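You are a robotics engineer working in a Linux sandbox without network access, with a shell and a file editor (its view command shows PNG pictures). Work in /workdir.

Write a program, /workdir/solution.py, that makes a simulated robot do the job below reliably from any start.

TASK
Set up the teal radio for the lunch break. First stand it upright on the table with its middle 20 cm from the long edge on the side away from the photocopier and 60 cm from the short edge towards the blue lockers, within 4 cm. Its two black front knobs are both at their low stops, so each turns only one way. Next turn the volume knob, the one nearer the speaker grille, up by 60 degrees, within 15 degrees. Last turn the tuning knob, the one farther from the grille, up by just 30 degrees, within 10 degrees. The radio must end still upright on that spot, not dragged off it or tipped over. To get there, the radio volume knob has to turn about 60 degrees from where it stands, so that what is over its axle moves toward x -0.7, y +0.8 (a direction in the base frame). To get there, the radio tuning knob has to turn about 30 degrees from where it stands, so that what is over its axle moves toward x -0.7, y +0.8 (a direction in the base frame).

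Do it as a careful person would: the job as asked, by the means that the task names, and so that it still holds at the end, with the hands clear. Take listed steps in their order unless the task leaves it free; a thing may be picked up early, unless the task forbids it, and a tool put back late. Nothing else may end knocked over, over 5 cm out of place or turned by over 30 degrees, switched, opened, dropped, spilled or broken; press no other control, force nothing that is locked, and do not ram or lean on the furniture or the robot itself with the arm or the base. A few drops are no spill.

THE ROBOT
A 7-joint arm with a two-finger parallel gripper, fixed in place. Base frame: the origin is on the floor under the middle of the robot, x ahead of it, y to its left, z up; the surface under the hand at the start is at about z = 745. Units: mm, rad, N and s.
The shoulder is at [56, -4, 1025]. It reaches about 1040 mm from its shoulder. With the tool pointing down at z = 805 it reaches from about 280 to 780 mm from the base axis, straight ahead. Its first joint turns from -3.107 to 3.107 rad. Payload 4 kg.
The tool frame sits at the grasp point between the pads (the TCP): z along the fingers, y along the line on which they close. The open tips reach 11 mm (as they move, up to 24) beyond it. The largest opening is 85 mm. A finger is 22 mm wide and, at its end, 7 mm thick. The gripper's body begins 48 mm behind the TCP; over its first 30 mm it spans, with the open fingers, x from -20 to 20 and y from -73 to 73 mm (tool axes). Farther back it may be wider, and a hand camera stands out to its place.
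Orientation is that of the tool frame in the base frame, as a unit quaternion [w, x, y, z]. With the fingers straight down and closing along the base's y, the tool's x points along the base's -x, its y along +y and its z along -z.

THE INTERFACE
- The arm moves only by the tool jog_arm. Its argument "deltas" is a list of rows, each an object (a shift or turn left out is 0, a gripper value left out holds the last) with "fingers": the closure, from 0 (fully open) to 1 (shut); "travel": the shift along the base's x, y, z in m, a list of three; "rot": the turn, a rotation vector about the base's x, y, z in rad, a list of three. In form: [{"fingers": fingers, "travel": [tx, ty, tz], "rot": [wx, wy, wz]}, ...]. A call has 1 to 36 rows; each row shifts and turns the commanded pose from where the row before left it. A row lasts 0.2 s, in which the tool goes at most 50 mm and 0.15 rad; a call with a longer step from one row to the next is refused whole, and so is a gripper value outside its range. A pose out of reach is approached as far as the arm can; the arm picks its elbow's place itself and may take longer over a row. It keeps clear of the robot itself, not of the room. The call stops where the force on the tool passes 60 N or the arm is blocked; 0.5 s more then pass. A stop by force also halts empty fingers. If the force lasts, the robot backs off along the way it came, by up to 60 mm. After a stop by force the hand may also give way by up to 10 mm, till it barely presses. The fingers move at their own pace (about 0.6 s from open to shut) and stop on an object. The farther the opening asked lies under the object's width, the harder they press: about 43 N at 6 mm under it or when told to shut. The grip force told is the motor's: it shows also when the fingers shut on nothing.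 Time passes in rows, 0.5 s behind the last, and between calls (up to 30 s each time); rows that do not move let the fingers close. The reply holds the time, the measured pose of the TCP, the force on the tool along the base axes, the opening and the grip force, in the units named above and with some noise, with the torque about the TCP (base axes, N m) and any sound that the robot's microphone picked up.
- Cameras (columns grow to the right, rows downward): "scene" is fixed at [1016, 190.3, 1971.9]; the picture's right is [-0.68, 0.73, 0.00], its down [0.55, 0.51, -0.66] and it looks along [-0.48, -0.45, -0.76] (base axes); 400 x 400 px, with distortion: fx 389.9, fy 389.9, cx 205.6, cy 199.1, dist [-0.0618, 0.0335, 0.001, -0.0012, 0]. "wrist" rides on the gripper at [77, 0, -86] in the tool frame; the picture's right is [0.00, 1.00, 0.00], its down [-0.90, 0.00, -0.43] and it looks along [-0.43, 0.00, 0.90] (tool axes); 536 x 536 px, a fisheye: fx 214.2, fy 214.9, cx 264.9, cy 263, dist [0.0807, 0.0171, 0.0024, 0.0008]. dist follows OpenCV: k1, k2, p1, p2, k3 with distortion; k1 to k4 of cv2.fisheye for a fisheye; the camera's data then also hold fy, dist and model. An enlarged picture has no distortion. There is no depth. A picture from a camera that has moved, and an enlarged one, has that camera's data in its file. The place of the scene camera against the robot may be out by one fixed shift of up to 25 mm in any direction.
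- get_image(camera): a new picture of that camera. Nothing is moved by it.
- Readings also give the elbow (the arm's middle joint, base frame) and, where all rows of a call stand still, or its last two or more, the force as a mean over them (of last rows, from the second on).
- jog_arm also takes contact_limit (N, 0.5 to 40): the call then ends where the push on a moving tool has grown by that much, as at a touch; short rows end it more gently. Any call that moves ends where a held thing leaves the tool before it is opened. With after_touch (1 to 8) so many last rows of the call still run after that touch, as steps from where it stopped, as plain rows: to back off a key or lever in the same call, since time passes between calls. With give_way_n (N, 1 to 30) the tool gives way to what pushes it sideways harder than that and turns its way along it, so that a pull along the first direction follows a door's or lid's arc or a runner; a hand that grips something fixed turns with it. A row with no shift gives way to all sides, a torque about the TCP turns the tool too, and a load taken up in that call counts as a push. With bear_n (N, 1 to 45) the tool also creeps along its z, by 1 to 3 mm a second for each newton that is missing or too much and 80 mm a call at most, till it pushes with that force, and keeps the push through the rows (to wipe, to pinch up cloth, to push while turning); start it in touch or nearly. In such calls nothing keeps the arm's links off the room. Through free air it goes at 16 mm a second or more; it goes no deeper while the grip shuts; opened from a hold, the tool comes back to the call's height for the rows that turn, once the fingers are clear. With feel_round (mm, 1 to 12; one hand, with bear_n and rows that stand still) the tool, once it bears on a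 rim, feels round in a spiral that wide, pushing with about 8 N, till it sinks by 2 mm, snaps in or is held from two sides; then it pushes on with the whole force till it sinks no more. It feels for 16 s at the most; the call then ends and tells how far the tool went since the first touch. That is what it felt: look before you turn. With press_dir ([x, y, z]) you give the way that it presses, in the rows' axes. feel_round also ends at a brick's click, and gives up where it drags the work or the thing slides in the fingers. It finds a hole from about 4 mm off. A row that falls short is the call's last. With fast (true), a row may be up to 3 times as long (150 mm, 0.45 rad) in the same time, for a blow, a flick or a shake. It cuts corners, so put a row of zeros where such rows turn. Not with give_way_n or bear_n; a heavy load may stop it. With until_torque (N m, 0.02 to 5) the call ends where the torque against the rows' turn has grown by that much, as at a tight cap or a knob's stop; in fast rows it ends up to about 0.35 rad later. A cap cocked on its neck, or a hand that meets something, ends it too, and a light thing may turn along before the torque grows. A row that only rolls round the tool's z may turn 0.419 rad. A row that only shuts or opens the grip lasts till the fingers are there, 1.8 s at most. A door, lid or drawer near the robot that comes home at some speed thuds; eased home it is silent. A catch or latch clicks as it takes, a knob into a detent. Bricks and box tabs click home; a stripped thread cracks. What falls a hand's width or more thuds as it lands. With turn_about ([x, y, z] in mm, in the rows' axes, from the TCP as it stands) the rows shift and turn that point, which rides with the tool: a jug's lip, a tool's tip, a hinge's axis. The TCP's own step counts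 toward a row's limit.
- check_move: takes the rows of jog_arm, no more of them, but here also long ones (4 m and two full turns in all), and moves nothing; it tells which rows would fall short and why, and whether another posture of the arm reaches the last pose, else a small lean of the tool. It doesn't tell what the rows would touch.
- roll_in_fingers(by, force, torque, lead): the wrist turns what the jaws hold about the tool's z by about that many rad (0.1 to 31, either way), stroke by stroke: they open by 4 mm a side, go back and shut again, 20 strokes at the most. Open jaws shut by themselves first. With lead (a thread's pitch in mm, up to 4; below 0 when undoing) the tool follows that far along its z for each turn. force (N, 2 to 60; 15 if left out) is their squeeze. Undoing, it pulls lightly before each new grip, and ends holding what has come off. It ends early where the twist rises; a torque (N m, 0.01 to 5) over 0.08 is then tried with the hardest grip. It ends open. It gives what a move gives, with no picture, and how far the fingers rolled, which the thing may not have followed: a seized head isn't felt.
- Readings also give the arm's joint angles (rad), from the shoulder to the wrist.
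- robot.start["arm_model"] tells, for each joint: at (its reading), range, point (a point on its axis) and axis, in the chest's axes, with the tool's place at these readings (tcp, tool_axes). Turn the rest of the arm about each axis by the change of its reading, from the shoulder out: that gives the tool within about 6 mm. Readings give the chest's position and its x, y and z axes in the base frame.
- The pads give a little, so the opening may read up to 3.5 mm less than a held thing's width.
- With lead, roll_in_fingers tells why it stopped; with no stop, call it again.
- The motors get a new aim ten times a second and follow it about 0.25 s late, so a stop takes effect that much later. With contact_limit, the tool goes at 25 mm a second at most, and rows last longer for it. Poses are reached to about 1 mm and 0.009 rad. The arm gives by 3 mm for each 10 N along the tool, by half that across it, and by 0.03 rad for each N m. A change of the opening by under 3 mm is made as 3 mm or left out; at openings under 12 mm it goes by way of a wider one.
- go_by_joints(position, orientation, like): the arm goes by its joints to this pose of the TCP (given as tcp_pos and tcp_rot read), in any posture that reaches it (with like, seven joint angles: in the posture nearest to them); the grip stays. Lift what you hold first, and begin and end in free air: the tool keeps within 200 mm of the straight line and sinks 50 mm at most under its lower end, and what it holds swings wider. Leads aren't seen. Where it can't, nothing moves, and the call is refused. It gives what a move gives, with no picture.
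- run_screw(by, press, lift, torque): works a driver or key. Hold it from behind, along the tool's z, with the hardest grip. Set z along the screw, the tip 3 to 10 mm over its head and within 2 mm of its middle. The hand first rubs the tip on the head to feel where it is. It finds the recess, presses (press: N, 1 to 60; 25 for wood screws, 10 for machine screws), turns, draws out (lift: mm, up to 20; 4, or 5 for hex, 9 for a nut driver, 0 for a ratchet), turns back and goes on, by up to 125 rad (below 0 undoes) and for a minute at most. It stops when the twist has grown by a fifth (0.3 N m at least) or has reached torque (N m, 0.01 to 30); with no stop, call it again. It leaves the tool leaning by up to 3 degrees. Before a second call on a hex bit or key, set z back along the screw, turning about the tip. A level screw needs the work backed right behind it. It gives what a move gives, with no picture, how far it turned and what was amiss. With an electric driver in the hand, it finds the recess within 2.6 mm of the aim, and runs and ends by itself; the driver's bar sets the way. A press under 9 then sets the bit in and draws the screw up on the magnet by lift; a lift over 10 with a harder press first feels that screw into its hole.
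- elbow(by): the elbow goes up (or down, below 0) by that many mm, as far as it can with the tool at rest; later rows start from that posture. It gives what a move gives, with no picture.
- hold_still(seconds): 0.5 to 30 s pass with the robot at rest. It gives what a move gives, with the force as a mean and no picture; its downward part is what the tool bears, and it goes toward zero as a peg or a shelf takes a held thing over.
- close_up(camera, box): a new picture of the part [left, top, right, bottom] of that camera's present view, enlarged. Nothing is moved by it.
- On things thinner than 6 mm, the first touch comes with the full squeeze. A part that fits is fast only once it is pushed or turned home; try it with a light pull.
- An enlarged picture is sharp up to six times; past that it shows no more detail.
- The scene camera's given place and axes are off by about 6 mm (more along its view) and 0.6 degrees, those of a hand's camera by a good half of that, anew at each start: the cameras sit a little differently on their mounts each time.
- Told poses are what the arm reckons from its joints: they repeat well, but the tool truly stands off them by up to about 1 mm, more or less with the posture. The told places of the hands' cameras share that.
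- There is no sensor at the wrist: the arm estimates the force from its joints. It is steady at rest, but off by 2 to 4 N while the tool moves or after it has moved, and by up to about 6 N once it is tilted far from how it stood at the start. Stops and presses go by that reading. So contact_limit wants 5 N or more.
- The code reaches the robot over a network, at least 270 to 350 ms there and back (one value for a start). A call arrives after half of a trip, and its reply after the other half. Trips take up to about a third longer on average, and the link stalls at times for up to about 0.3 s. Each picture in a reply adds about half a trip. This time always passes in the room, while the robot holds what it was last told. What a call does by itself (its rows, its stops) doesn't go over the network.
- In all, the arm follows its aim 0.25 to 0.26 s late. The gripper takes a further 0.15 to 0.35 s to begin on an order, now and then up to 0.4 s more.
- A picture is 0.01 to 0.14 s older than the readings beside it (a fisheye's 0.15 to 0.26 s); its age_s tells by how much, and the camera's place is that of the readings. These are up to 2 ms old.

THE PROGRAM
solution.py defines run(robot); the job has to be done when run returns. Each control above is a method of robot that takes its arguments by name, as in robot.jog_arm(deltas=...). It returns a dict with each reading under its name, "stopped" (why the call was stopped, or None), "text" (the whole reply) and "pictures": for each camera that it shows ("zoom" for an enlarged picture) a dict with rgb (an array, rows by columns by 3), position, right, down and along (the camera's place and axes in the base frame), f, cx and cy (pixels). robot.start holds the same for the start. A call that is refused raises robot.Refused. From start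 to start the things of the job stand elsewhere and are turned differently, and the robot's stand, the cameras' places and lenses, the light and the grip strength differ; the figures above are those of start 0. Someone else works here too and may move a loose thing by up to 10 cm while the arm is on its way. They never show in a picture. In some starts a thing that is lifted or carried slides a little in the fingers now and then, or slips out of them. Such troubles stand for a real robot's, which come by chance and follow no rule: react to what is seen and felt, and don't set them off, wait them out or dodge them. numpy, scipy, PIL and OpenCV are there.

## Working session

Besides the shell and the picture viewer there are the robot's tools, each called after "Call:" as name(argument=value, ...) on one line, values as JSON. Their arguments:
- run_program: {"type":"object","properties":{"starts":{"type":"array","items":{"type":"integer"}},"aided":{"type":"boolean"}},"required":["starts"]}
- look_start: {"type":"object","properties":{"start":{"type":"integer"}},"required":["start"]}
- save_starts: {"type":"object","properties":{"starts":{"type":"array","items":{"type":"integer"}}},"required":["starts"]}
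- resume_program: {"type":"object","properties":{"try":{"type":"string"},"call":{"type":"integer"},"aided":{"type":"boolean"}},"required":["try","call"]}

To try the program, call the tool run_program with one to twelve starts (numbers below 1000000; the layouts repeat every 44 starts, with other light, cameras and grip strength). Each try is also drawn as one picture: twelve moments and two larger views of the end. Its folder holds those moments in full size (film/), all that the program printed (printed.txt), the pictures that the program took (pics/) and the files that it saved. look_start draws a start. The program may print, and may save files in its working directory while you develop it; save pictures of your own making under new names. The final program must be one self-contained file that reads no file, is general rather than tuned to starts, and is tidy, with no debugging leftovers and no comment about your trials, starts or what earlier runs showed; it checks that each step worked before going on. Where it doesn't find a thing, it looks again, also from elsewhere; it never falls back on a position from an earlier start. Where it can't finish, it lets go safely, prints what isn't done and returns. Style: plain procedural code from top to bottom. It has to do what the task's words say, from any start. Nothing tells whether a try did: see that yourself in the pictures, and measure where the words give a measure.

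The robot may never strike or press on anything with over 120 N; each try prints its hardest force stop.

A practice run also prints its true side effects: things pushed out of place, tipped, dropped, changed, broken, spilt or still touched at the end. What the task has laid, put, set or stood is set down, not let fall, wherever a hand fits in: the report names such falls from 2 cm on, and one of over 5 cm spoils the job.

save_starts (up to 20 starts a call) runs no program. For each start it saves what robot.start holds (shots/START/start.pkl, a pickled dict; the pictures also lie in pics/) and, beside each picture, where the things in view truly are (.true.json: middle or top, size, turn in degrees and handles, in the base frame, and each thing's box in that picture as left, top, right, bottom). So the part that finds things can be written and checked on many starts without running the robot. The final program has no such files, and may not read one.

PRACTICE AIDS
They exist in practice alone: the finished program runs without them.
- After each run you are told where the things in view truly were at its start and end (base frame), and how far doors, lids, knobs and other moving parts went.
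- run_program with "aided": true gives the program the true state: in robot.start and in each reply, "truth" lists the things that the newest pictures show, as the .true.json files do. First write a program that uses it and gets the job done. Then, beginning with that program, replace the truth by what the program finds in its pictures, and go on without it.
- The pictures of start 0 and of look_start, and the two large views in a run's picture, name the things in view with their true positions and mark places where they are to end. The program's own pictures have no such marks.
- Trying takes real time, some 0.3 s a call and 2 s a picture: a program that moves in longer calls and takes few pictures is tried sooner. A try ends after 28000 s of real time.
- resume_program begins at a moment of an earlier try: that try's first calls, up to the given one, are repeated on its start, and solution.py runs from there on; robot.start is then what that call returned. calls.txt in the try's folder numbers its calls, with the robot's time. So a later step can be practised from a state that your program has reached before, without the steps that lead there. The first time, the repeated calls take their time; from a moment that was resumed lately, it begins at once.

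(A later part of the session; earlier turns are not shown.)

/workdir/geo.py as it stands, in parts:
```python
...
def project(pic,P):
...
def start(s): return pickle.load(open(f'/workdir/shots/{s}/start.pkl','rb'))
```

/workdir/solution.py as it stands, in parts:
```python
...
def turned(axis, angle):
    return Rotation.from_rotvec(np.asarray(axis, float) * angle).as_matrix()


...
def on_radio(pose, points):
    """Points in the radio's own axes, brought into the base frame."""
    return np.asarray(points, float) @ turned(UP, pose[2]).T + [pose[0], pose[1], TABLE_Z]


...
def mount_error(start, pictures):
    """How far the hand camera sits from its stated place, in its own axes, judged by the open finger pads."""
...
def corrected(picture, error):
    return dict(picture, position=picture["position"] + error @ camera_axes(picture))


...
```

```bash
cd /workdir && wc -l solution.py && cat -n solution.py | sed -n 1,420p
```

```text
609 solution.py
     1	"""Stands the teal radio on its spot, then turns up its volume knob and its tuning knob.
     2	
     3	Lengths are in mm and angles in rad. The radio's own axes: x along it towards the knobs' end,
     4	y from its front to its back, z up from the table. A radio pose is (x, y, heading of its own x).
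     5	"""
     6	import cv2
     7	import numpy as np
     8	from scipy.ndimage import map_coordinates
     9	from scipy.optimize import least_squares
    10	from scipy.spatial.transform import Rotation
    11	
    12	UP = np.array([0.0, 0.0, 1.0])
    13	
    14	# The room: the table is to the robot's right, with the photocopier beyond it and the lockers ahead.
    15	TABLE_Z = 745.0
    16	TO_LOCKERS = np.array([1.0, 0.0, 0.0])
    17	AWAY_FROM_COPIER = np.array([0.0, 1.0, 0.0])
    18	
    19	# The job: the spot, and for each knob its name, its place along the radio and its turn.
    20	FROM_LONG_EDGE = 200.0
    21	FROM_SHORT_EDGE = 600.0
    22	KNOBS = (("volume", 52.0, np.radians(60)), ("tuning", 99.0, np.radians(30)))
    23	
    24	# The radio.
    25	BODY_MIDDLE = np.array([0.0, 0.0, 84.0])
    26	BODY_HALF = np.array([128.0, 42.0, 69.5])
    27	BODY_ROUNDING = 19.5
    28	HANDLE_Z = 184.0
    29	KNOB_FACE_Y = -62.0
    30	KNOB_Z = 56.0
    31	KNOB_RADIUS = 13.0
    32	
    33	# The arm and the hand.
    34	SHOULDER = np.array([60.0, 0.0, 1025.0])
    35	WRIST_REACH = 712.0
    36	WRIST_TO_TCP = 310.0
    37	ROLL_RANGE = np.radians(162)
    38	TCP_TO_TIPS = 23.0
    39	OPEN, ROUND_HANDLE, ROUND_KNOB, ON_KNOB, SHUT = 0.0, 0.45, 0.55, 0.74, 1.0
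    40	
    41	# How the job is done.
    42	SURVEY_SPOTS = ([0, -420, 1200], [250, -300, 1200], [400, -370, 1170])
    43	SPARE_SPOTS = ([150, -480, 1180], [450, -180, 1180], [-150, -330, 1200], [330, -480, 1120])
    44	HOVER_Z = TABLE_Z + 295
    45	GRIP_Z = TABLE_Z + HANDLE_Z + 5
    46	CARRY_LIFT = 17.0
    47	KNOB_TILT = np.radians(25)
    48	KNOB_FIRST_ROLL = np.radians(-22)
    49	KNOB_BITE = 11.0
    50	MOST_ROUNDS = 24
    51	
    52	
    53	# ---------------------------------------------------------------- geometry
    54	
    55	def unit(vectors):
    56	    vectors = np.asarray(vectors, float)
    57	    return vectors / np.linalg.norm(vectors, axis=-1, keepdims=True)
    58	
    59	
    60	def wrap(angle):
    61	    return (angle + np.pi) % (2 * np.pi) - np.pi
    62	
    63	
    64	def turned(axis, angle):
    65	    return Rotation.from_rotvec(np.asarray(axis, float) * angle).as_matrix()
    66	
    67	
    68	def level(angle):
    69	    return np.array([np.cos(angle), np.sin(angle), 0.0])
    70	
    71	
    72	def grid(*axes):
    73	    return np.stack(np.meshgrid(*axes, indexing="ij"), -1).reshape(-1, len(axes))
    74	
    75	
    76	def on_radio(pose, points):
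    77	    """Points in the radio's own axes, brought into the base frame."""
    78	    return np.asarray(points, float) @ turned(UP, pose[2]).T + [pose[0], pose[1], TABLE_Z]
    79	
    80	
    81	def is_near(pose, other, distance, degrees):
    82	    return np.hypot(*(pose - other)[:2]) < distance and abs(wrap(pose[2] - other[2])) < np.radians(degrees)
    83	
    84	
    85	# ---------------------------------------------------------------- cameras
    86	
    87	def camera_axes(picture):
    88	    return np.array([picture["right"], picture["down"], picture["along"]], float)
    89	
    90	
    91	def project(picture, points):
    92	    x, y, z = np.moveaxis((points - picture["position"]) @ camera_axes(picture).T, -1, 0)
    93	    if picture.get("model") == "fisheye":
    94	        radius = np.hypot(x, y) + 1e-9
    95	        angle = np.arctan2(radius, z)
    96	        scale = angle * np.polyval([*picture["dist"][::-1], 1.0], angle ** 2) / radius
    97	        a, b = x * scale, y * scale
    98	    else:
    99	        k1, k2, p1, p2, k3 = picture.get("dist", np.zeros(5))
   100	        a, b = np.clip([x, y] / np.maximum(z, 1.0), -3, 3)
   101	        r2 = a * a + b * b
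   102	        scale = np.polyval([k3, k2, k1, 1.0], r2)
   103	        a, b = (a * scale + 2 * p1 * a * b + p2 * (r2 + 2 * a * a),
   104	                b * scale + 2 * p2 * a * b + p1 * (r2 + 2 * b * b))
   105	    return np.stack([picture["cx"] + picture["f"] * a, picture["cy"] + picture.get("fy", picture["f"]) * b], -1)
   106	
   107	
   108	def rays(picture, pixels):
   109	    lens = np.array([[picture["f"], 0, picture["cx"]], [0, picture.get("fy", picture["f"]), picture["cy"]], [0, 0, 1]])
   110	    undistort = cv2.fisheye.undistortPoints if picture.get("model") == "fisheye" else cv2.undistortPoints
   111	    flat = undistort(pixels.reshape(-1, 1, 2), lens, np.asarray(picture.get("dist", np.zeros(5)), float))
   112	    return unit(np.column_stack([flat.reshape(-1, 2), np.ones(len(flat))]) @ camera_axes(picture))
   113	
   114	
   115	def in_view(picture, pixels):
   116	    half = picture["rgb"].shape[0] / 2
   117	    order = 2 if picture.get("model") == "fisheye" else np.inf
   118	    return np.linalg.norm(pixels - half, order, axis=-1) < half - 5
   119	
   120	
   121	def sample(image, pixels):
   122	    return map_coordinates(image, [pixels[..., 1], pixels[..., 0]], order=1, mode="nearest")
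   123	
   124	
   125	def fit_dark_outline(picture, brightness, points, outward, freedoms, span):
   126	    """The shift, made of the given freedoms, that lays points on a dark thing's outline; and the contrast there."""
   127	    best = np.zeros(3)
   128	    for reach, step in ((span, 1.0), (1.5, 0.25)):
   129	        shifts = best + grid(*[np.arange(-reach, reach + step, step)] * len(freedoms)) @ freedoms
   130	        outer, inner = (sample(brightness, project(picture, points + side * outward + shifts[:, None]))
   131	                        for side in (0.8, -0.8))
   132	        contrast = ((outer - inner) / (outer + inner + 1)).mean(1)
   133	        best = shifts[contrast.argmax()]
   134	    return best, contrast.max()
   135	
   136	
   137	def mount_error(start, pictures):
   138	    """How far the hand camera sits from its stated place, in its own axes, judged by the open finger pads."""
   139	    stated, tool = start["pictures"]["wrist"], orientation(start)
   140	    mounted = dict(stated, position=(stated["position"] - start["tcp_pos"]) @ tool,
   141	                   **{axis: stated[axis] @ tool for axis in ("right", "down", "along")})
   142	    edges = (([-5, 42.5, 11], [5, 42.5, 11], [0, -1, 0]),
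   143	             ([-11, 42.5, 3], [-11, 42.5, -12], [0, -1, 0]),
   144	             ([10.3, 43.5, 9.3], [10.3, 47.5, 9.3], [0.83, 0, 0.56]))
   145	    points = np.vstack([np.linspace(a, b, 5) * [1, side, 1] for a, b, _ in edges for side in (-1, 1)])
   146	    outward = np.vstack([np.linspace(n, n, 5) * [1, side, 1] for _, _, n in edges for side in (-1, 1)])
   147	    brightness = cv2.GaussianBlur(np.max([p["rgb"].mean(2) for p in pictures], 0), (0, 0), 0.8)
   148	    shift, contrast = fit_dark_outline(mounted, brightness, points, outward, np.eye(3), 14)
   149	    return -camera_axes(mounted) @ shift if contrast > 0.2 else np.zeros(3)
   150	
   151	
   152	def corrected(picture, error):
   153	    return dict(picture, position=picture["position"] + error @ camera_axes(picture))
   154	
   155	
   156	def hand_picture(arm):
   157	    return corrected(arm["robot"].get_image(camera="wrist")["pictures"]["wrist"], arm["mount error"])
   158	
   159	
   160	# ---------------------------------------------------------------- seeing the table
   161	
   162	def find_edge(pictures, outward, offsets, stretch):
   163	    """The straight edge in the table's plane that all pictures agree on, as (outward normal, offset), or None.
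   164	
   165	    It is sought at the given offsets along about that outward direction, over a stretch of its length.
   166	    """
   167	    slants = np.radians(np.arange(-5, 5.1, 0.5))
   168	    scores = []
   169	    for slant in slants:
   170	        normal = turned(UP, slant) @ outward
   171	        plane = offsets[:, None, None] * normal + stretch[:, None] * np.cross(UP, normal) + TABLE_Z * UP
   172	        strengths = []
   173	        for picture in pictures:
   174	            pixels = project(picture, plane)
   175	            flat = np.dstack([sample(np.log(picture["rgb"][..., c] + 20.0), pixels) for c in range(3)])
   176	            step = np.gradient(cv2.GaussianBlur(flat, (0, 0), sigmaX=3, sigmaY=1.5), axis=0)
   177	            strength = np.minimum(np.linalg.norm(step, axis=2) / 0.012, 1.0)
   178	            strength = strength * np.linalg.norm(step, axis=2) / cv2.dilate(np.linalg.norm(step, axis=2) + 1e-9, np.ones((9, 1)))
   179	            strengths.append(np.where(in_view(picture, pixels), strength, 0.5).mean(1))
   180	        scores.append(np.mean(strengths, 0))
   181	    scores = np.array(scores)
   182	    best, at = np.unravel_index(scores.argmax(), scores.shape)
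   183	    rival = scores[:, np.abs(offsets - offsets[at]) > 30].max()
   184	    DEBUG.append((round(scores.max(), 2), round(rival, 2)))
   185	    if scores.max() < 1.2 * rival:
   186	        return None
   187	    return turned(UP, slants[best]) @ outward, offsets[at]
   188	
   189	
   190	DEBUG = []
   191	
   192	
   193	def find_goal(pictures, radio):
   194	    """The pose that the radio is to end in, its front away from the lockers, or None."""
   195	    middle = on_radio(radio, [0, 0, 0])
   196	    inside = middle @ AWAY_FROM_COPIER
   197	    along = middle @ np.cross(UP, AWAY_FROM_COPIER)
   198	    long_edge = find_edge(pictures, AWAY_FROM_COPIER, np.arange(inside, -60, 2.0), along + np.arange(-550, 550, 8.0))
   199	    if long_edge is None:
   200	        return None
   201	    inside = middle @ TO_LOCKERS
   202	    short_edge = find_edge(pictures, TO_LOCKERS, inside + np.arange(0, 800, 2.0), long_edge[1] - np.arange(60, 540, 8.0))
   203	    if short_edge is None:
   204	        return None
   205	    x, y = np.linalg.solve([long_edge[0][:2], short_edge[0][:2]],
   206	                           [long_edge[1] - FROM_LONG_EDGE, short_edge[1] - FROM_SHORT_EDGE])
   207	    return np.array([x, y, np.arctan2(-long_edge[0][1], -long_edge[0][0])])
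   208	
   209	
   210	# ---------------------------------------------------------------- seeing the radio
   211	
   212	def teal(picture):
   213	    red, green, blue = cv2.split(cv2.GaussianBlur(picture["rgb"].astype(np.float32), (0, 0), 0.7))
   214	    low, high = np.minimum(green, blue), np.maximum(green, blue)
   215	    return ((low - red > 0.12 * (high + 25)) & (np.abs(green - blue) < 0.5 * (high - red))).astype(np.float32)
   216	
   217	
   218	def rough_radio(pictures):
   219	    """Where the radio's top best fits the teal in the pictures (front and back not told apart), or None."""
   220	    xs, ys = np.arange(-500, 900, 8.0), np.arange(-1000, -100, 8.0)
   221	    cells = grid(xs, ys, [TABLE_Z + BODY_MIDDLE[2] + BODY_HALF[2] - 10])
   222	    votes, seen = 0.0, 0.0
   223	    for picture in pictures:
   224	        pixels = project(picture, cells)
   225	        votes = votes + in_view(picture, pixels) * sample(teal(picture), pixels)
   226	        seen = seen + in_view(picture, pixels)
   227	    share = (votes / np.maximum(seen, min(2, len(pictures)))).reshape(len(xs), len(ys))
   228	    window = grid(*[np.arange(-160, 161, 8.0)] * 2, [0.0])
   229	    best = (0.0, None)
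   230	    for heading in np.radians(np.arange(0, 180, 6)):
   231	        beyond = (np.abs(window @ turned(UP, heading)) - BODY_HALF)[:, :2].max(1).reshape(41, 41)
   232	        top, rim = beyond < 0, (beyond > 4) & (beyond < 24)
   233	        fit = cv2.filter2D(share, -1, top / top.sum() - 0.4 * rim / rim.sum(), borderType=cv2.BORDER_CONSTANT)
   234	        if fit.max() > best[0]:
   235	            i, j = np.unravel_index(fit.argmax(), fit.shape)
   236	            best = (fit.max(), np.array([xs[i], ys[j], heading]))
   237	    DEBUG.append(round(best[0], 2))
   238	    return best[1] if best[0] > 0.3 else None
   239	
   240	
   241	def facing(pictures, pose):
   242	    """The pose or its half turn, whichever has the grille and the aerial where the pictures show no teal."""
   243	    patches = ((grid(np.arange(-100, 10, 10), [-43], np.arange(40, 125, 10)), [0, -1, 0]),
   244	               (grid(np.arange(-100, 70, 5), [31.5], [160]), [0, 0, 1]))
   245	    choices = (pose, np.array([pose[0], pose[1], wrap(pose[2] + np.pi)]))
   246	    evidence = [0.0, 0.0]
   247	    for picture in pictures:
   248	        mask = teal(picture)
   249	        for index, choice in enumerate(choices):
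   250	            for patch, normal in patches:
   251	                points = on_radio(choice, patch)
   252	                pixels = project(picture, points)
   253	                squareness = unit(picture["position"] - points.mean(0)) @ turned(UP, choice[2]) @ normal
   254	                weight = max(0.0, squareness - (0.8 if normal[2] else 0.3))
   255	                evidence[index] += weight * np.mean(in_view(picture, pixels) * (0.5 - sample(mask, pixels)))
   256	    DEBUG.append(round(abs(evidence[0] - evidence[1]), 2))
   257	    return choices[int(np.argmax(evidence))]
   258	
   259	
   260	def outline_gaps(pose, origin, directions):
   261	    """By how much each ray misses the radio's body; below 0 where it goes through."""
   262	    axes = turned(UP, pose[2])
   263	    origin, directions = (origin - on_radio(pose, BODY_MIDDLE)) @ axes, directions @ axes
   264	    depths = np.linspace(-160, 160, 81) - (directions @ origin)[:, None]
   265	    beyond = np.abs(origin + depths[..., None] * directions[:, None]) - (BODY_HALF - BODY_ROUNDING)
   266	    return (np.linalg.norm(np.maximum(beyond, 0), axis=-1) + np.minimum(beyond.max(-1), 0)).min(1) - BODY_ROUNDING
   267	
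   268	
   269	def fit_radio(picture):
   270	    """The upright radio's pose from its outline in a picture from above, and the share of the outline that fits."""
   271	    pose = rough_radio([picture])
   272	    if pose is None:
   273	        return None, 0.0
   274	    mask = cv2.morphologyEx(teal(picture), cv2.MORPH_CLOSE, np.ones((5, 5))).astype(np.uint8)
   275	    outlines = [o.reshape(-1, 2).astype(float) for o in cv2.findContours(mask, cv2.RETR_EXTERNAL, cv2.CHAIN_APPROX_NONE)[0]]
   276	    pixels = np.vstack([o for o in outlines if len(o) > 60] or outlines)
   277	    directions = rays(picture, pixels[in_view(picture, pixels)][::3])
   278	    directions = directions[outline_gaps(pose, picture["position"], directions) < 40]
   279	    if len(directions) < 40:
   280	        return None, 0.0
   281	    for tolerance in (10.0, 3.0):
   282	        fit = least_squares(outline_gaps, pose, args=(picture["position"], directions), loss="arctan",
   283	                            f_scale=tolerance, x_scale=[1, 1, 0.01], max_nfev=30)
   284	        pose = fit.x
   285	    return pose, np.mean(np.abs(fit.fun) < 3)
   286	
   287	
   288	# ---------------------------------------------------------------- seeing a knob
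   289	
   290	def see_knob(arm, radio, along):
   291	    """The middle of a knob's face and its pointer's angle, clockwise from the top, or None."""
   292	    expected = on_radio(radio, [along, KNOB_FACE_Y, KNOB_Z])
   293	    whole = hand_picture(arm)
   294	    column, row = project(whole, expected)
   295	    half = 42 * whole["f"] / np.linalg.norm(expected - whole["position"])
   296	    box = [int(v) for v in (column - half, row - half, column + half, row + half)]
   297	    picture = corrected(arm["robot"].close_up(camera="wrist", box=box)["pictures"]["zoom"], arm["mount error"])
   298	    return read_knob(picture, expected, turned(UP, radio[2]))
   299	
   300	
   301	def read_knob(picture, expected, axes):
   302	    right, back = axes[:, 0], axes[:, 1]
   303	    colours = cv2.GaussianBlur(picture["rgb"].astype(float), (0, 0), 1.0)
   304	    arc = np.radians(np.arange(-80, 81, 8))[:, None]
   305	    lower, upper = np.sin(arc) * right - np.cos(arc) * UP, np.sin(arc) * right + np.cos(arc) * UP
   306	    points = expected + np.vstack([KNOB_RADIUS * lower, KNOB_RADIUS * upper + 19 * back])
   307	    shift, contrast = fit_dark_outline(picture, colours[..., 1], points, np.vstack([lower, upper]),
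   308	                                       np.array([right, back]), 14)
   309	    middle = expected + shift
   310	    spots = grid(*[np.arange(-12, 12.1, 0.2)] * 2)
   311	    white = sample(colours.min(2), project(picture, middle + spots @ [right, UP]))
   312	    on_face = np.linalg.norm(spots, axis=1) < KNOB_RADIUS - 2
   313	    dark, bright = np.percentile(white[on_face], [50, 98])
   314	    marked = (on_face & (white > (dark + bright) / 2)).reshape(121, 121).astype(np.uint8)
   315	    _, labels, stats, _ = cv2.connectedComponentsWithStats(marked)
   316	    if contrast < 0.08 or bright < 1.6 * dark or len(stats) < 2:
   317	        return None
   318	    mark = spots[labels.ravel() == 1 + stats[1:, cv2.CC_STAT_AREA].argmax()]
   319	    spreads, directions = np.linalg.eigh(np.cov(mark.T))
   320	    pointer = directions[:, 1] * np.sign(directions[:, 1] @ mark.mean(0))
   321	    DEBUG.append((round(contrast, 2), round(bright / dark, 1), np.sqrt(spreads).round(1), round(np.linalg.norm(mark.mean(0) - 7 * pointer), 1)))
   322	    if spreads[1] < 4 * spreads[0] or np.linalg.norm(mark.mean(0) - 7 * pointer) > 3:
   323	        return None
   324	    return middle, np.arctan2(*pointer)
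   325	
   326	
   327	# ---------------------------------------------------------------- moving
   328	
   329	def orientation(reading):
   330	    w, x, y, z = reading["tcp_rot"]
   331	    return Rotation.from_quat([x, y, z, w]).as_matrix()
   332	
   333	
   334	def tcp(arm):
   335	    return np.array(arm["now"]["tcp_pos"], float)
   336	
   337	
   338	def bearing(point):
   339	    return np.arctan2(point[1] - SHOULDER[1], point[0] - SHOULDER[0])
   340	
   341	
   342	def hand_heading(arm):
   343	    """The heading of the tool's x, counted on through the turn that the last joint has made."""
   344	    side = orientation(arm["now"])[:, 1]
   345	    about = bearing(tcp(arm)) + arm["now"]["joint angles"][6]
   346	    return about + wrap(np.arctan2(side[1], side[0]) + np.pi / 2 - about)
   347	
   348	
   349	def pointing_down(point, heading):
   350	    """The tool pointing down at that point, leaning outward only as far as the arm's reach calls for."""
   351	    upright = np.column_stack([level(heading), level(heading - np.pi / 2), -UP])
   352	    for lean in np.radians(np.arange(0, 30, 0.5)):
   353	        leaning = turned(level(bearing(point) - np.pi / 2), lean) @ upright
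   354	        if np.linalg.norm(point - WRIST_TO_TCP * leaning[:, 2] - SHOULDER) < WRIST_REACH:
   355	            break
   356	    return leaning
   357	
   358	
   359	def follow(arm, poses, fingers=None, **options):
   360	    """Takes the tool through poses, one to a row. True if it got to the last one."""
   361	    points, axes = zip((tcp(arm), orientation(arm["now"])), *poses)
   362	    rows = [{"travel": ((points[i + 1] - points[i]) / 1000).tolist(),
   363	             "rot": Rotation.from_matrix(axes[i + 1] @ axes[i].T).as_rotvec().tolist()} for i in range(len(poses))]
   364	    if fingers is not None:
   365	        rows[0]["fingers"] = fingers
   366	    for first in range(0, len(rows), 36):
   367	        arm["now"] = arm["robot"].jog_arm(deltas=rows[first:first + 36], **options)
   368	        if arm["now"]["stopped"]:
   369	            return False
   370	    miss = Rotation.from_matrix(axes[-1] @ orientation(arm["now"]).T).magnitude()
   371	    return np.linalg.norm(tcp(arm) - points[-1]) < 8 and miss < 0.06
   372	
   373	
   374	def go_straight(arm, point, axes=None, step=35.0, **options):
   375	    start, start_axes = tcp(arm), orientation(arm["now"])
   376	    turn = np.zeros(3) if axes is None else Rotation.from_matrix(axes @ start_axes.T).as_rotvec()
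   377	    count = int(max(np.linalg.norm(point - start) / step, np.linalg.norm(turn) / 0.12)) + 1
   378	    return follow(arm, [(start + (point - start) * t, turned(turn, t) @ start_axes)
   379	                        for t in np.arange(1, count + 1) / count], **options)
   380	
   381	
   382	def go_above(arm, point, heading):
   383	    """Goes, pointing down and clear of all on the table, to a point; the hand turns through the headings between."""
   384	    point = np.asarray(point, float)
   385	    rise(arm)
   386	    start, start_heading = tcp(arm), hand_heading(arm)
   387	    count = int(max(np.linalg.norm(point - start) / 35, abs(heading - start_heading) / 0.11)) + 1
   388	    way = [(start + (point - start) * t, start_heading + (heading - start_heading) * t)
   389	           for t in np.arange(1, count + 1) / count]
   390	    return follow(arm, [(p, pointing_down(p, h)) for p, h in way], fingers=OPEN)
   391	
   392	
   393	def rise(arm):
   394	    """Brings the hand straight up to the height at which it clears everything, and points it down."""
   395	    point = np.append(tcp(arm)[:2], max(tcp(arm)[2], HOVER_Z))
   396	    axes = pointing_down(point, hand_heading(arm))
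   397	    if point[2] - tcp(arm)[2] > 5 or axes[:, 2] @ orientation(arm["now"])[:, 2] < 0.999:
   398	        go_straight(arm, point, axes)
   399	
   400	
   401	def set_fingers(arm, closure):
   402	    arm["now"] = arm["robot"].jog_arm(deltas=[{"fingers": closure}])
   403	
   404	
   405	# ---------------------------------------------------------------- the steps of the job
   406	
   407	def survey(arm):
   408	    """Looks over the table from high up. Gives the radio's rough pose and its goal."""
   409	    raw = []
   410	    for spot in SURVEY_SPOTS + SPARE_SPOTS:
   411	        go_above(arm, spot, -np.pi / 2)
   412	        raw.append(arm["robot"].get_image(camera="wrist")["pictures"]["wrist"])
   413	        if len(raw) < len(SURVEY_SPOTS):
   414	            continue
   415	        arm["mount error"] = mount_error(arm["robot"].start, raw)
   416	        pictures = [corrected(picture, arm["mount error"]) for picture in raw]
   417	        radio = rough_radio(pictures[-3:])
   418	        goal = None if radio is None else find_goal(pictures, radio)
   419	        if goal is not None:
   420	            return facing(pictures[-3:], radio), goal
```

```bash
cd /workdir && cat -n solution.py | sed -n 420,900p
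```

```text
   420	            return facing(pictures[-3:], radio), goal
   421	    raise RuntimeError("the radio or the table's edges could not be found")
   422	
   423	
   424	def grip_plan(radio, goal):
   425	    """The hand's heading on the handle and the turn to give the radio, as far as the wrist's range goes."""
   426	    plans = []
   427	    short_way = wrap(goal[2] - radio[2])
   428	    for heading in radio[2] + np.pi * np.arange(-3, 4):
   429	        if abs(heading - bearing(radio)) < ROLL_RANGE:
   430	            for wanted in (short_way, short_way - np.copysign(2 * np.pi, short_way)):
   431	                turn = np.clip(heading + wanted, bearing(goal) - ROLL_RANGE, bearing(goal) + ROLL_RANGE) - heading
   432	                plans.append((20 * abs(wanted - turn) + abs(wanted) + 0.1 * abs(heading - bearing(radio)), heading, turn))
   433	    return min(plans)[1:]
   434	
   435	
   436	def see_radio(arm):
   437	    """The radio's pose as seen from where the hand is now, or None."""
   438	    picture = hand_picture(arm)
   439	    pose, share = fit_radio(picture)
   440	    print("   fit", None if pose is None else pose.round(2), round(share, 2))
   441	    return facing([picture], pose) if share > 0.35 else None
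   442	
   443	
   444	def hover_over_radio(arm, radio, goal):
   445	    """Brings the hand over the radio's handle, following the radio if it isn't where it was. Gives its pose."""
   446	    for _ in range(6):
   447	        go_above(arm, [radio[0], radio[1], HOVER_Z], grip_plan(radio, goal)[0])
   448	        seen = see_radio(arm)
   449	        if seen is None:
   450	            radio = survey(arm)[0]
   451	        elif is_near(seen, radio, 20, 10):
   452	            return seen
   453	        else:
   454	            radio = seen
   455	    raise RuntimeError("the radio was not seen standing upright")
   456	
   457	
   458	def grip_handle(arm, radio, heading):
   459	    """Goes down to the handle in stages, looking after each, and grips it. Gives the radio's pose, or None."""
   460	    for height, fingers, slack in ((GRIP_Z + 45, OPEN, 15), (GRIP_Z, ROUND_HANDLE, 8)):
   461	        point = np.array([radio[0], radio[1], height])
   462	        heading += wrap(2 * (radio[2] - heading)) / 2
   463	        axes = pointing_down(point, heading)
   464	        if height == GRIP_Z:
   465	            go_straight(arm, point + 40 * UP, axes, fingers=fingers)
   466	            arrived = go_straight(arm, point, axes, step=5, contact_limit=8)
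   467	        else:
   468	            arrived = go_straight(arm, point, axes, step=20)
   469	        seen, _ = fit_radio(hand_picture(arm))
   470	        print("   stage", arrived, None if seen is None else seen.round(2), round(_, 2))
   471	        if not arrived or seen is None:
   472	            return None
   473	        seen[2] = radio[2] + wrap(2 * (seen[2] - radio[2])) / 2
   474	        if not is_near(seen, radio, slack, 6):
   475	            return None
   476	        radio = seen
   477	    set_fingers(arm, SHUT)
   478	    return radio if holds_handle(arm) else None
   479	
   480	
   481	def holds_handle(arm):
   482	    return 8 < arm["now"]["opening"] < 18
   483	
   484	
   485	def bears_radio(arm, unloaded):
   486	    return holds_handle(arm) and unloaded - arm["now"]["ft_force"][2] > 6
   487	
   488	
   489	def carry(arm, radio, goal, turn):
   490	    """Carries the gripped radio just above the table, so that it can't fall far, for as long as the grip holds."""
   491	    unloaded = arm["now"]["ft_force"][2]
   492	    offset, axes = tcp(arm) + CARRY_LIFT * UP - on_radio(radio, [0, 0, 0]), orientation(arm["now"])
   493	    go_straight(arm, tcp(arm) + CARRY_LIFT * UP, step=5)
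   494	    way = carry_way(radio, np.array([goal[0], goal[1], radio[2] + turn]))
   495	    poses = [(on_radio(p, [0, 0, 0]) + turned(UP, p[2] - radio[2]) @ offset, turned(UP, p[2] - radio[2]) @ axes)
   496	             for p in way]
   497	    for first in range(0, len(poses), 8):
   498	        if not (bears_radio(arm, unloaded) and follow(arm, poses[first:first + 8])):
   499	            print("   carry ended", arm["now"]["opening"], arm["now"]["ft_force"], arm["now"]["stopped"])
   500	            return
   501	
   502	
   503	def carry_way(radio, end):
   504	    lane = np.array([min(radio[0], end[0] + 170), end[1], radio[2]])
   505	    way = []
   506	    for a, b in ((radio, lane), (lane, end)):
   507	        count = int(max(np.hypot(*(b - a)[:2]) / 16, abs(b[2] - a[2]) / 0.08)) + 1
   508	        way += list(np.linspace(a, b, count + 1)[1:])
   509	    return way
   510	
   511	
   512	def let_go(arm):
   513	    """Sets the radio down if the hand still has it, frees the handle and rises."""
   514	    if holds_handle(arm) and tcp(arm)[2] > GRIP_Z + 2:
   515	        go_straight(arm, np.append(tcp(arm)[:2], GRIP_Z - 3), step=4, contact_limit=9)
   516	    if 2 < arm["now"]["opening"] < 40:
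   517	        set_fingers(arm, ROUND_HANDLE)
   518	    rise(arm)
   519	    set_fingers(arm, OPEN)
   520	
   521	
   522	def knob_pose(face, radio, roll, gap):
   523	    """The tool's pose with its tips that far in front of a knob's face, rolled about the knob's axle."""
   524	    back = turned(UP, radio[2])[:, 1]
   525	    fingers = back * np.cos(KNOB_TILT) - UP * np.sin(KNOB_TILT)
   526	    side = np.cross(back, UP)
   527	    axes = turned(back, roll) @ np.column_stack([np.cross(side, fingers), side, fingers])
   528	    return face - gap * back - TCP_TO_TIPS * axes[:, 2], axes
   529	
   530	
   531	def viewing_pose(radio):
   532	    """A pose before the knobs from which the camera sees both of their faces."""
   533	    return knob_pose(on_radio(radio, [KNOBS[0][1] + 10, KNOB_FACE_Y, KNOB_Z + 8]), radio, 0.0, 90.0)
   534	
   535	
   536	def twist_knob(arm, radio, along, face, angle):
   537	    """Grips a knob, turns it about its axle, lets go and backs off. False if the knob wasn't there to grip."""
   538	    roll = KNOB_FIRST_ROLL if angle > 0 else KNOB_FIRST_ROLL - angle
   539	    back = turned(UP, radio[2])[:, 1]
   540	    if not go_straight(arm, *knob_pose(face, radio, roll, 25.0), step=20, fingers=ROUND_KNOB):
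   541	        return False
   542	    seen = see_knob(arm, radio, along)
   543	    print("   near", None if seen is None else (seen[0] - face).round(1), arm["now"]["joint angles"])
   544	    if seen is None or np.linalg.norm(seen[0] - face) > 6:
   545	        return False
   546	    face = (face + seen[0]) / 2
   547	    gripped = go_straight(arm, *knob_pose(face, radio, roll, -KNOB_BITE), step=5, contact_limit=7)
   548	    if gripped:
   549	        set_fingers(arm, ON_KNOB)
   550	        gripped = abs(arm["now"]["opening"] - 2 * KNOB_RADIUS) < 3.5
   551	        print("   grip", arm["now"]["opening"], arm["now"]["ft_force"], arm["now"]["grasp_force"])
   552	    if gripped:
   553	        rolls = np.linspace(roll, roll + angle, int(abs(angle) / 0.08) + 2)[1:]
   554	        follow(arm, [knob_pose(face, radio, r, -KNOB_BITE) for r in rolls])
   555	        print("   turned", arm["now"]["ft_force"], arm["now"]["stopped"])
   556	    set_fingers(arm, ROUND_KNOB)
   557	    go_straight(arm, tcp(arm) - 36 * back, step=10)
   558	    return gripped
   559	
   560	
   561	def turn_knobs(arm, radio, low_stops, done):
   562	    """Turns the knobs that are still to do, in order, until each pointer shows its turn or the radio isn't where it was."""
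   563	    point, axes = viewing_pose(radio)
   564	    if not (go_above(arm, np.append(point[:2], HOVER_Z), radio[2] + np.pi / 2) and go_straight(arm, point, axes, step=25)):
   565	        return
   566	    for name, along, wanted in KNOBS:
   567	        for _ in range(4):
   568	            seen = see_knob(arm, radio, along)
   569	            if seen is None:
   570	                return
   571	            face, pointer = seen
   572	            missing = wrap(low_stops.setdefault(name, pointer) + wanted - pointer)
   573	            print("  ", name, face.round(1), np.degrees(pointer).round(1))
   574	            done[name] = abs(missing) < np.radians(4)
   575	            if done[name]:
   576	                break
   577	            gripped = twist_knob(arm, radio, along, face, missing)
   578	            go_straight(arm, point, axes, step=20)
   579	            if not gripped:
   580	                return
   581	        if not done[name]:
   582	            return
   583	
   584	
   585	def run(robot):
   586	    arm = {"robot": robot, "now": robot.start, "mount error": np.zeros(3)}
   587	    done = {"place": False, "volume": False, "tuning": False}
   588	    low_stops = {}
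   589	    try:
   590	        radio, goal = survey(arm)
   591	        print("survey", radio.round(2), goal.round(3), arm["mount error"].round(1))
   592	        for _ in range(MOST_ROUNDS):
   593	            radio = hover_over_radio(arm, radio, goal)
   594	            done["place"] = is_near(radio, goal, 15, 7)
   595	            if all(done.values()):
   596	                break
   597	            if done["place"]:
   598	                turn_knobs(arm, radio, low_stops, done)
   599	                continue
   600	            heading, turn = grip_plan(radio, goal)
   601	            gripped = grip_handle(arm, radio, heading)
   602	            if gripped is not None:
   603	                carry(arm, gripped, goal, turn)
   604	                radio = np.append(tcp(arm)[:2], wrap(radio[2] + hand_heading(arm) - heading))
   605	            let_go(arm)
   606	    except (RuntimeError, robot.Refused) as trouble:
   607	        print("Stopped:", trouble)
   608	        let_go(arm)
   609	    print(done, DEBUG)
```

```bash
cd /workdir && cat test1.py && cat geo.py && ls && ls runs
```

```text
import solution as S, numpy as np, pickle, glob, re, time
from geo import start, truth
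np.set_printoptions(precision=1,suppress=True,linewidth=200)
def tr(pic):
    T={t['name']:t for t in pic['truth']}; r=T.get('radio'); return T,(None if r is None else np.array([*r['centre'][:2],np.radians(r['yaw'])]))
def err(a,b): return None if a is None else np.array([*(a-b)[:2],np.degrees(S.wrap(a[2]-b[2]))])
for f in sorted(glob.glob('runs/008_*/keep.pkl')):
    k=pickle.load(open(f,'rb')); s=int(re.search(r'start(\d+)',f)[1]); st=start(s); S.DEBUG.clear(); t0=time.time()
    e=S.mount_error(st,[k[n] for n in 'abc']); P={n:S.corrected(p,e) for n,p in k.items()}
    T={}
    for n in k: T.update(tr(k[n])[0])
    pics=[P[n] for n in 'abc']; r=S.facing(pics,S.rough_radio(pics)); g=S.find_goal(pics,r); tb=T['lunch table']['top']
    print(s,'rough',err(r,tr(k['start_scene'])[1]),'goal',err(g,np.array([tb[0],tb[1]+200,-np.pi/2])),[tuple(map(float,np.atleast_1d(d))) for d in S.DEBUG],round(time.time()-t0,1))
    line=''
    for n in ('over0','low0','after0'):
        S.DEBUG.clear(); p,sh=S.fit_radio(P[n]); p=S.facing([P[n]],p); line+=f'   {n} {err(p,tr(k[n])[1])} {sh:.2f} {S.DEBUG[0]:.2f} {S.DEBUG[1]:.2f}'
    print(line); line=''
    for n,name,al in (('vol0z','volume',52),('vol4z','volume',52),('tun4z','tuning',99),('vol1','volume',52)):
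        Tn,rp=tr(k[n]); kn=Tn.get(f'radio {name} knob')
        if rp is None or kn is None: continue
        ex=S.on_radio(rp,[al,-62,56]); S.DEBUG.clear(); o=S.read_knob(P[n],ex+[4,-5,0],S.turned(S.UP,rp[2]))
        line+=f'   {n} '+(f'{(o[0]-ex)[:2]} {np.degrees(o[1])-kn["now"]:.1f}' if o else 'None')+f' {[float(S.DEBUG[0][i]) for i in (0,1,3)] if S.DEBUG else ""}'
    print(line)
import numpy as np, cv2, pickle, json
def project(pic,P):
    P=np.asarray(P,float); d=P-np.asarray(pic['position'])
    x=d@np.asarray(pic['right']); y=d@np.asarray(pic['down']); z=d@np.asarray(pic['along'])
    m=pic.get('model'); fy=pic.get('fy',pic['f'])
    if m=='fisheye':
        r=np.hypot(x,y)+1e-9; t=np.arctan2(r,z); k=pic['dist']
        td=t*(1+k[0]*t**2+k[1]*t**4+k[2]*t**6+k[3]*t**8)
        a,b=x/r*td,y/r*td
    else:
        z=np.maximum(z,1e-3); a,b=x/z,y/z
        if m=='radial':
            k1,k2,p1,p2,k3=pic['dist']; r2=a*a+b*b; g=1+k1*r2+k2*r2**2+k3*r2**3
            a,b=a*g+2*p1*a*b+p2*(r2+2*a*a), b*g+p1*(r2+2*b*b)+2*p2*a*b
    return np.stack([pic['cx']+pic['f']*a,pic['cy']+fy*b],-1)
def topview(pic,z=745,x0=-700,x1=1000,y0=-1250,y1=0,res=2):
    X,Y=np.meshgrid(np.arange(x0,x1,res),np.arange(y1,y0,-res))
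    uv=project(pic,np.stack([X,Y,np.full(X.shape,z)],-1)).astype(np.float32)
    return cv2.remap(pic['rgb'],uv[...,0],uv[...,1],cv2.INTER_LINEAR)
def truth(s):
    T={}
    for c in ('scene','wrist'):
        for t in json.load(open(f'/workdir/shots/{s}/pics/000_{c}.true.json'))['things']: T[t['name']]=t
    return T
def start(s): return pickle.load(open(f'/workdir/shots/{s}/start.pkl','rb'))
aided1.py
cal.py
cal2.py
cal3.py
camerr.pkl
col.py
common.py
ev.py
geo.py
kin.py
m1.png
m2.png
m3.png
m4.png
mont.py
pics
runs
shifts.pkl
shots
show.py
show2.py
solution.py
start0
tab.py
test1.py
vis.py
002_start1
005_start22
006_start22
007_start0
008_start1
008_start10
008_start18
008_start2
008_start28
008_start3
008_start37
008_start40
008_start41
008_start5
```

```bash
cd /workdir && cat > dbgk.py <<'EOF'
import solution as S, numpy as np, pickle, glob, re, cv2
from geo import start
from PIL import Image
def tr(pic):
    T={t['name']:t for t in pic['truth']}; r=T.get('radio'); return T,(None if r is None else np.array([*r['centre'][:2],np.radians(r['yaw'])]))
rows=[]
for f in sorted(glob.glob('runs/008_*/keep.pkl'))[:5]:
    k=pickle.load(open(f,'rb')); s=int(re.search(r'start(\d+)',f)[1]); st=start(s)
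    e=S.mount_error(st,[k[n] for n in 'abc']); P={n:S.corrected(p,e) for n,p in k.items()}
    row=[]
    for n,name,al in (('vol0z','volume',52),('vol4z','volume',52),('tun4z','tuning',99),('vol1','volume',52)):
        Tn,rp=tr(k[n])
        ex=S.on_radio(rp,[al,-62,56]); ax=S.turned(S.UP,rp[2])
        X,Z=np.meshgrid(np.arange(-30,30,0.25),np.arange(35,-25,-0.25))
        pts=ex+X[...,None]*ax[:,0]+Z[...,None]*S.UP
        uv=S.project(P[n],pts).astype(np.float32)
        im=cv2.remap(P[n]['rgb'],uv[...,0],uv[...,1],cv2.INTER_LINEAR)
        im=np.clip(im.astype(float)*1.6,0,255).astype(np.uint8)
        cv2.circle(im,(120,140),52,(255,0,0),1)
        row.append(im)
    rows.append(np.hstack(row))
Image.fromarray(np.vstack(rows)).save('m1.png')
EOF
python dbgk.py
```

```text
(no output)
```

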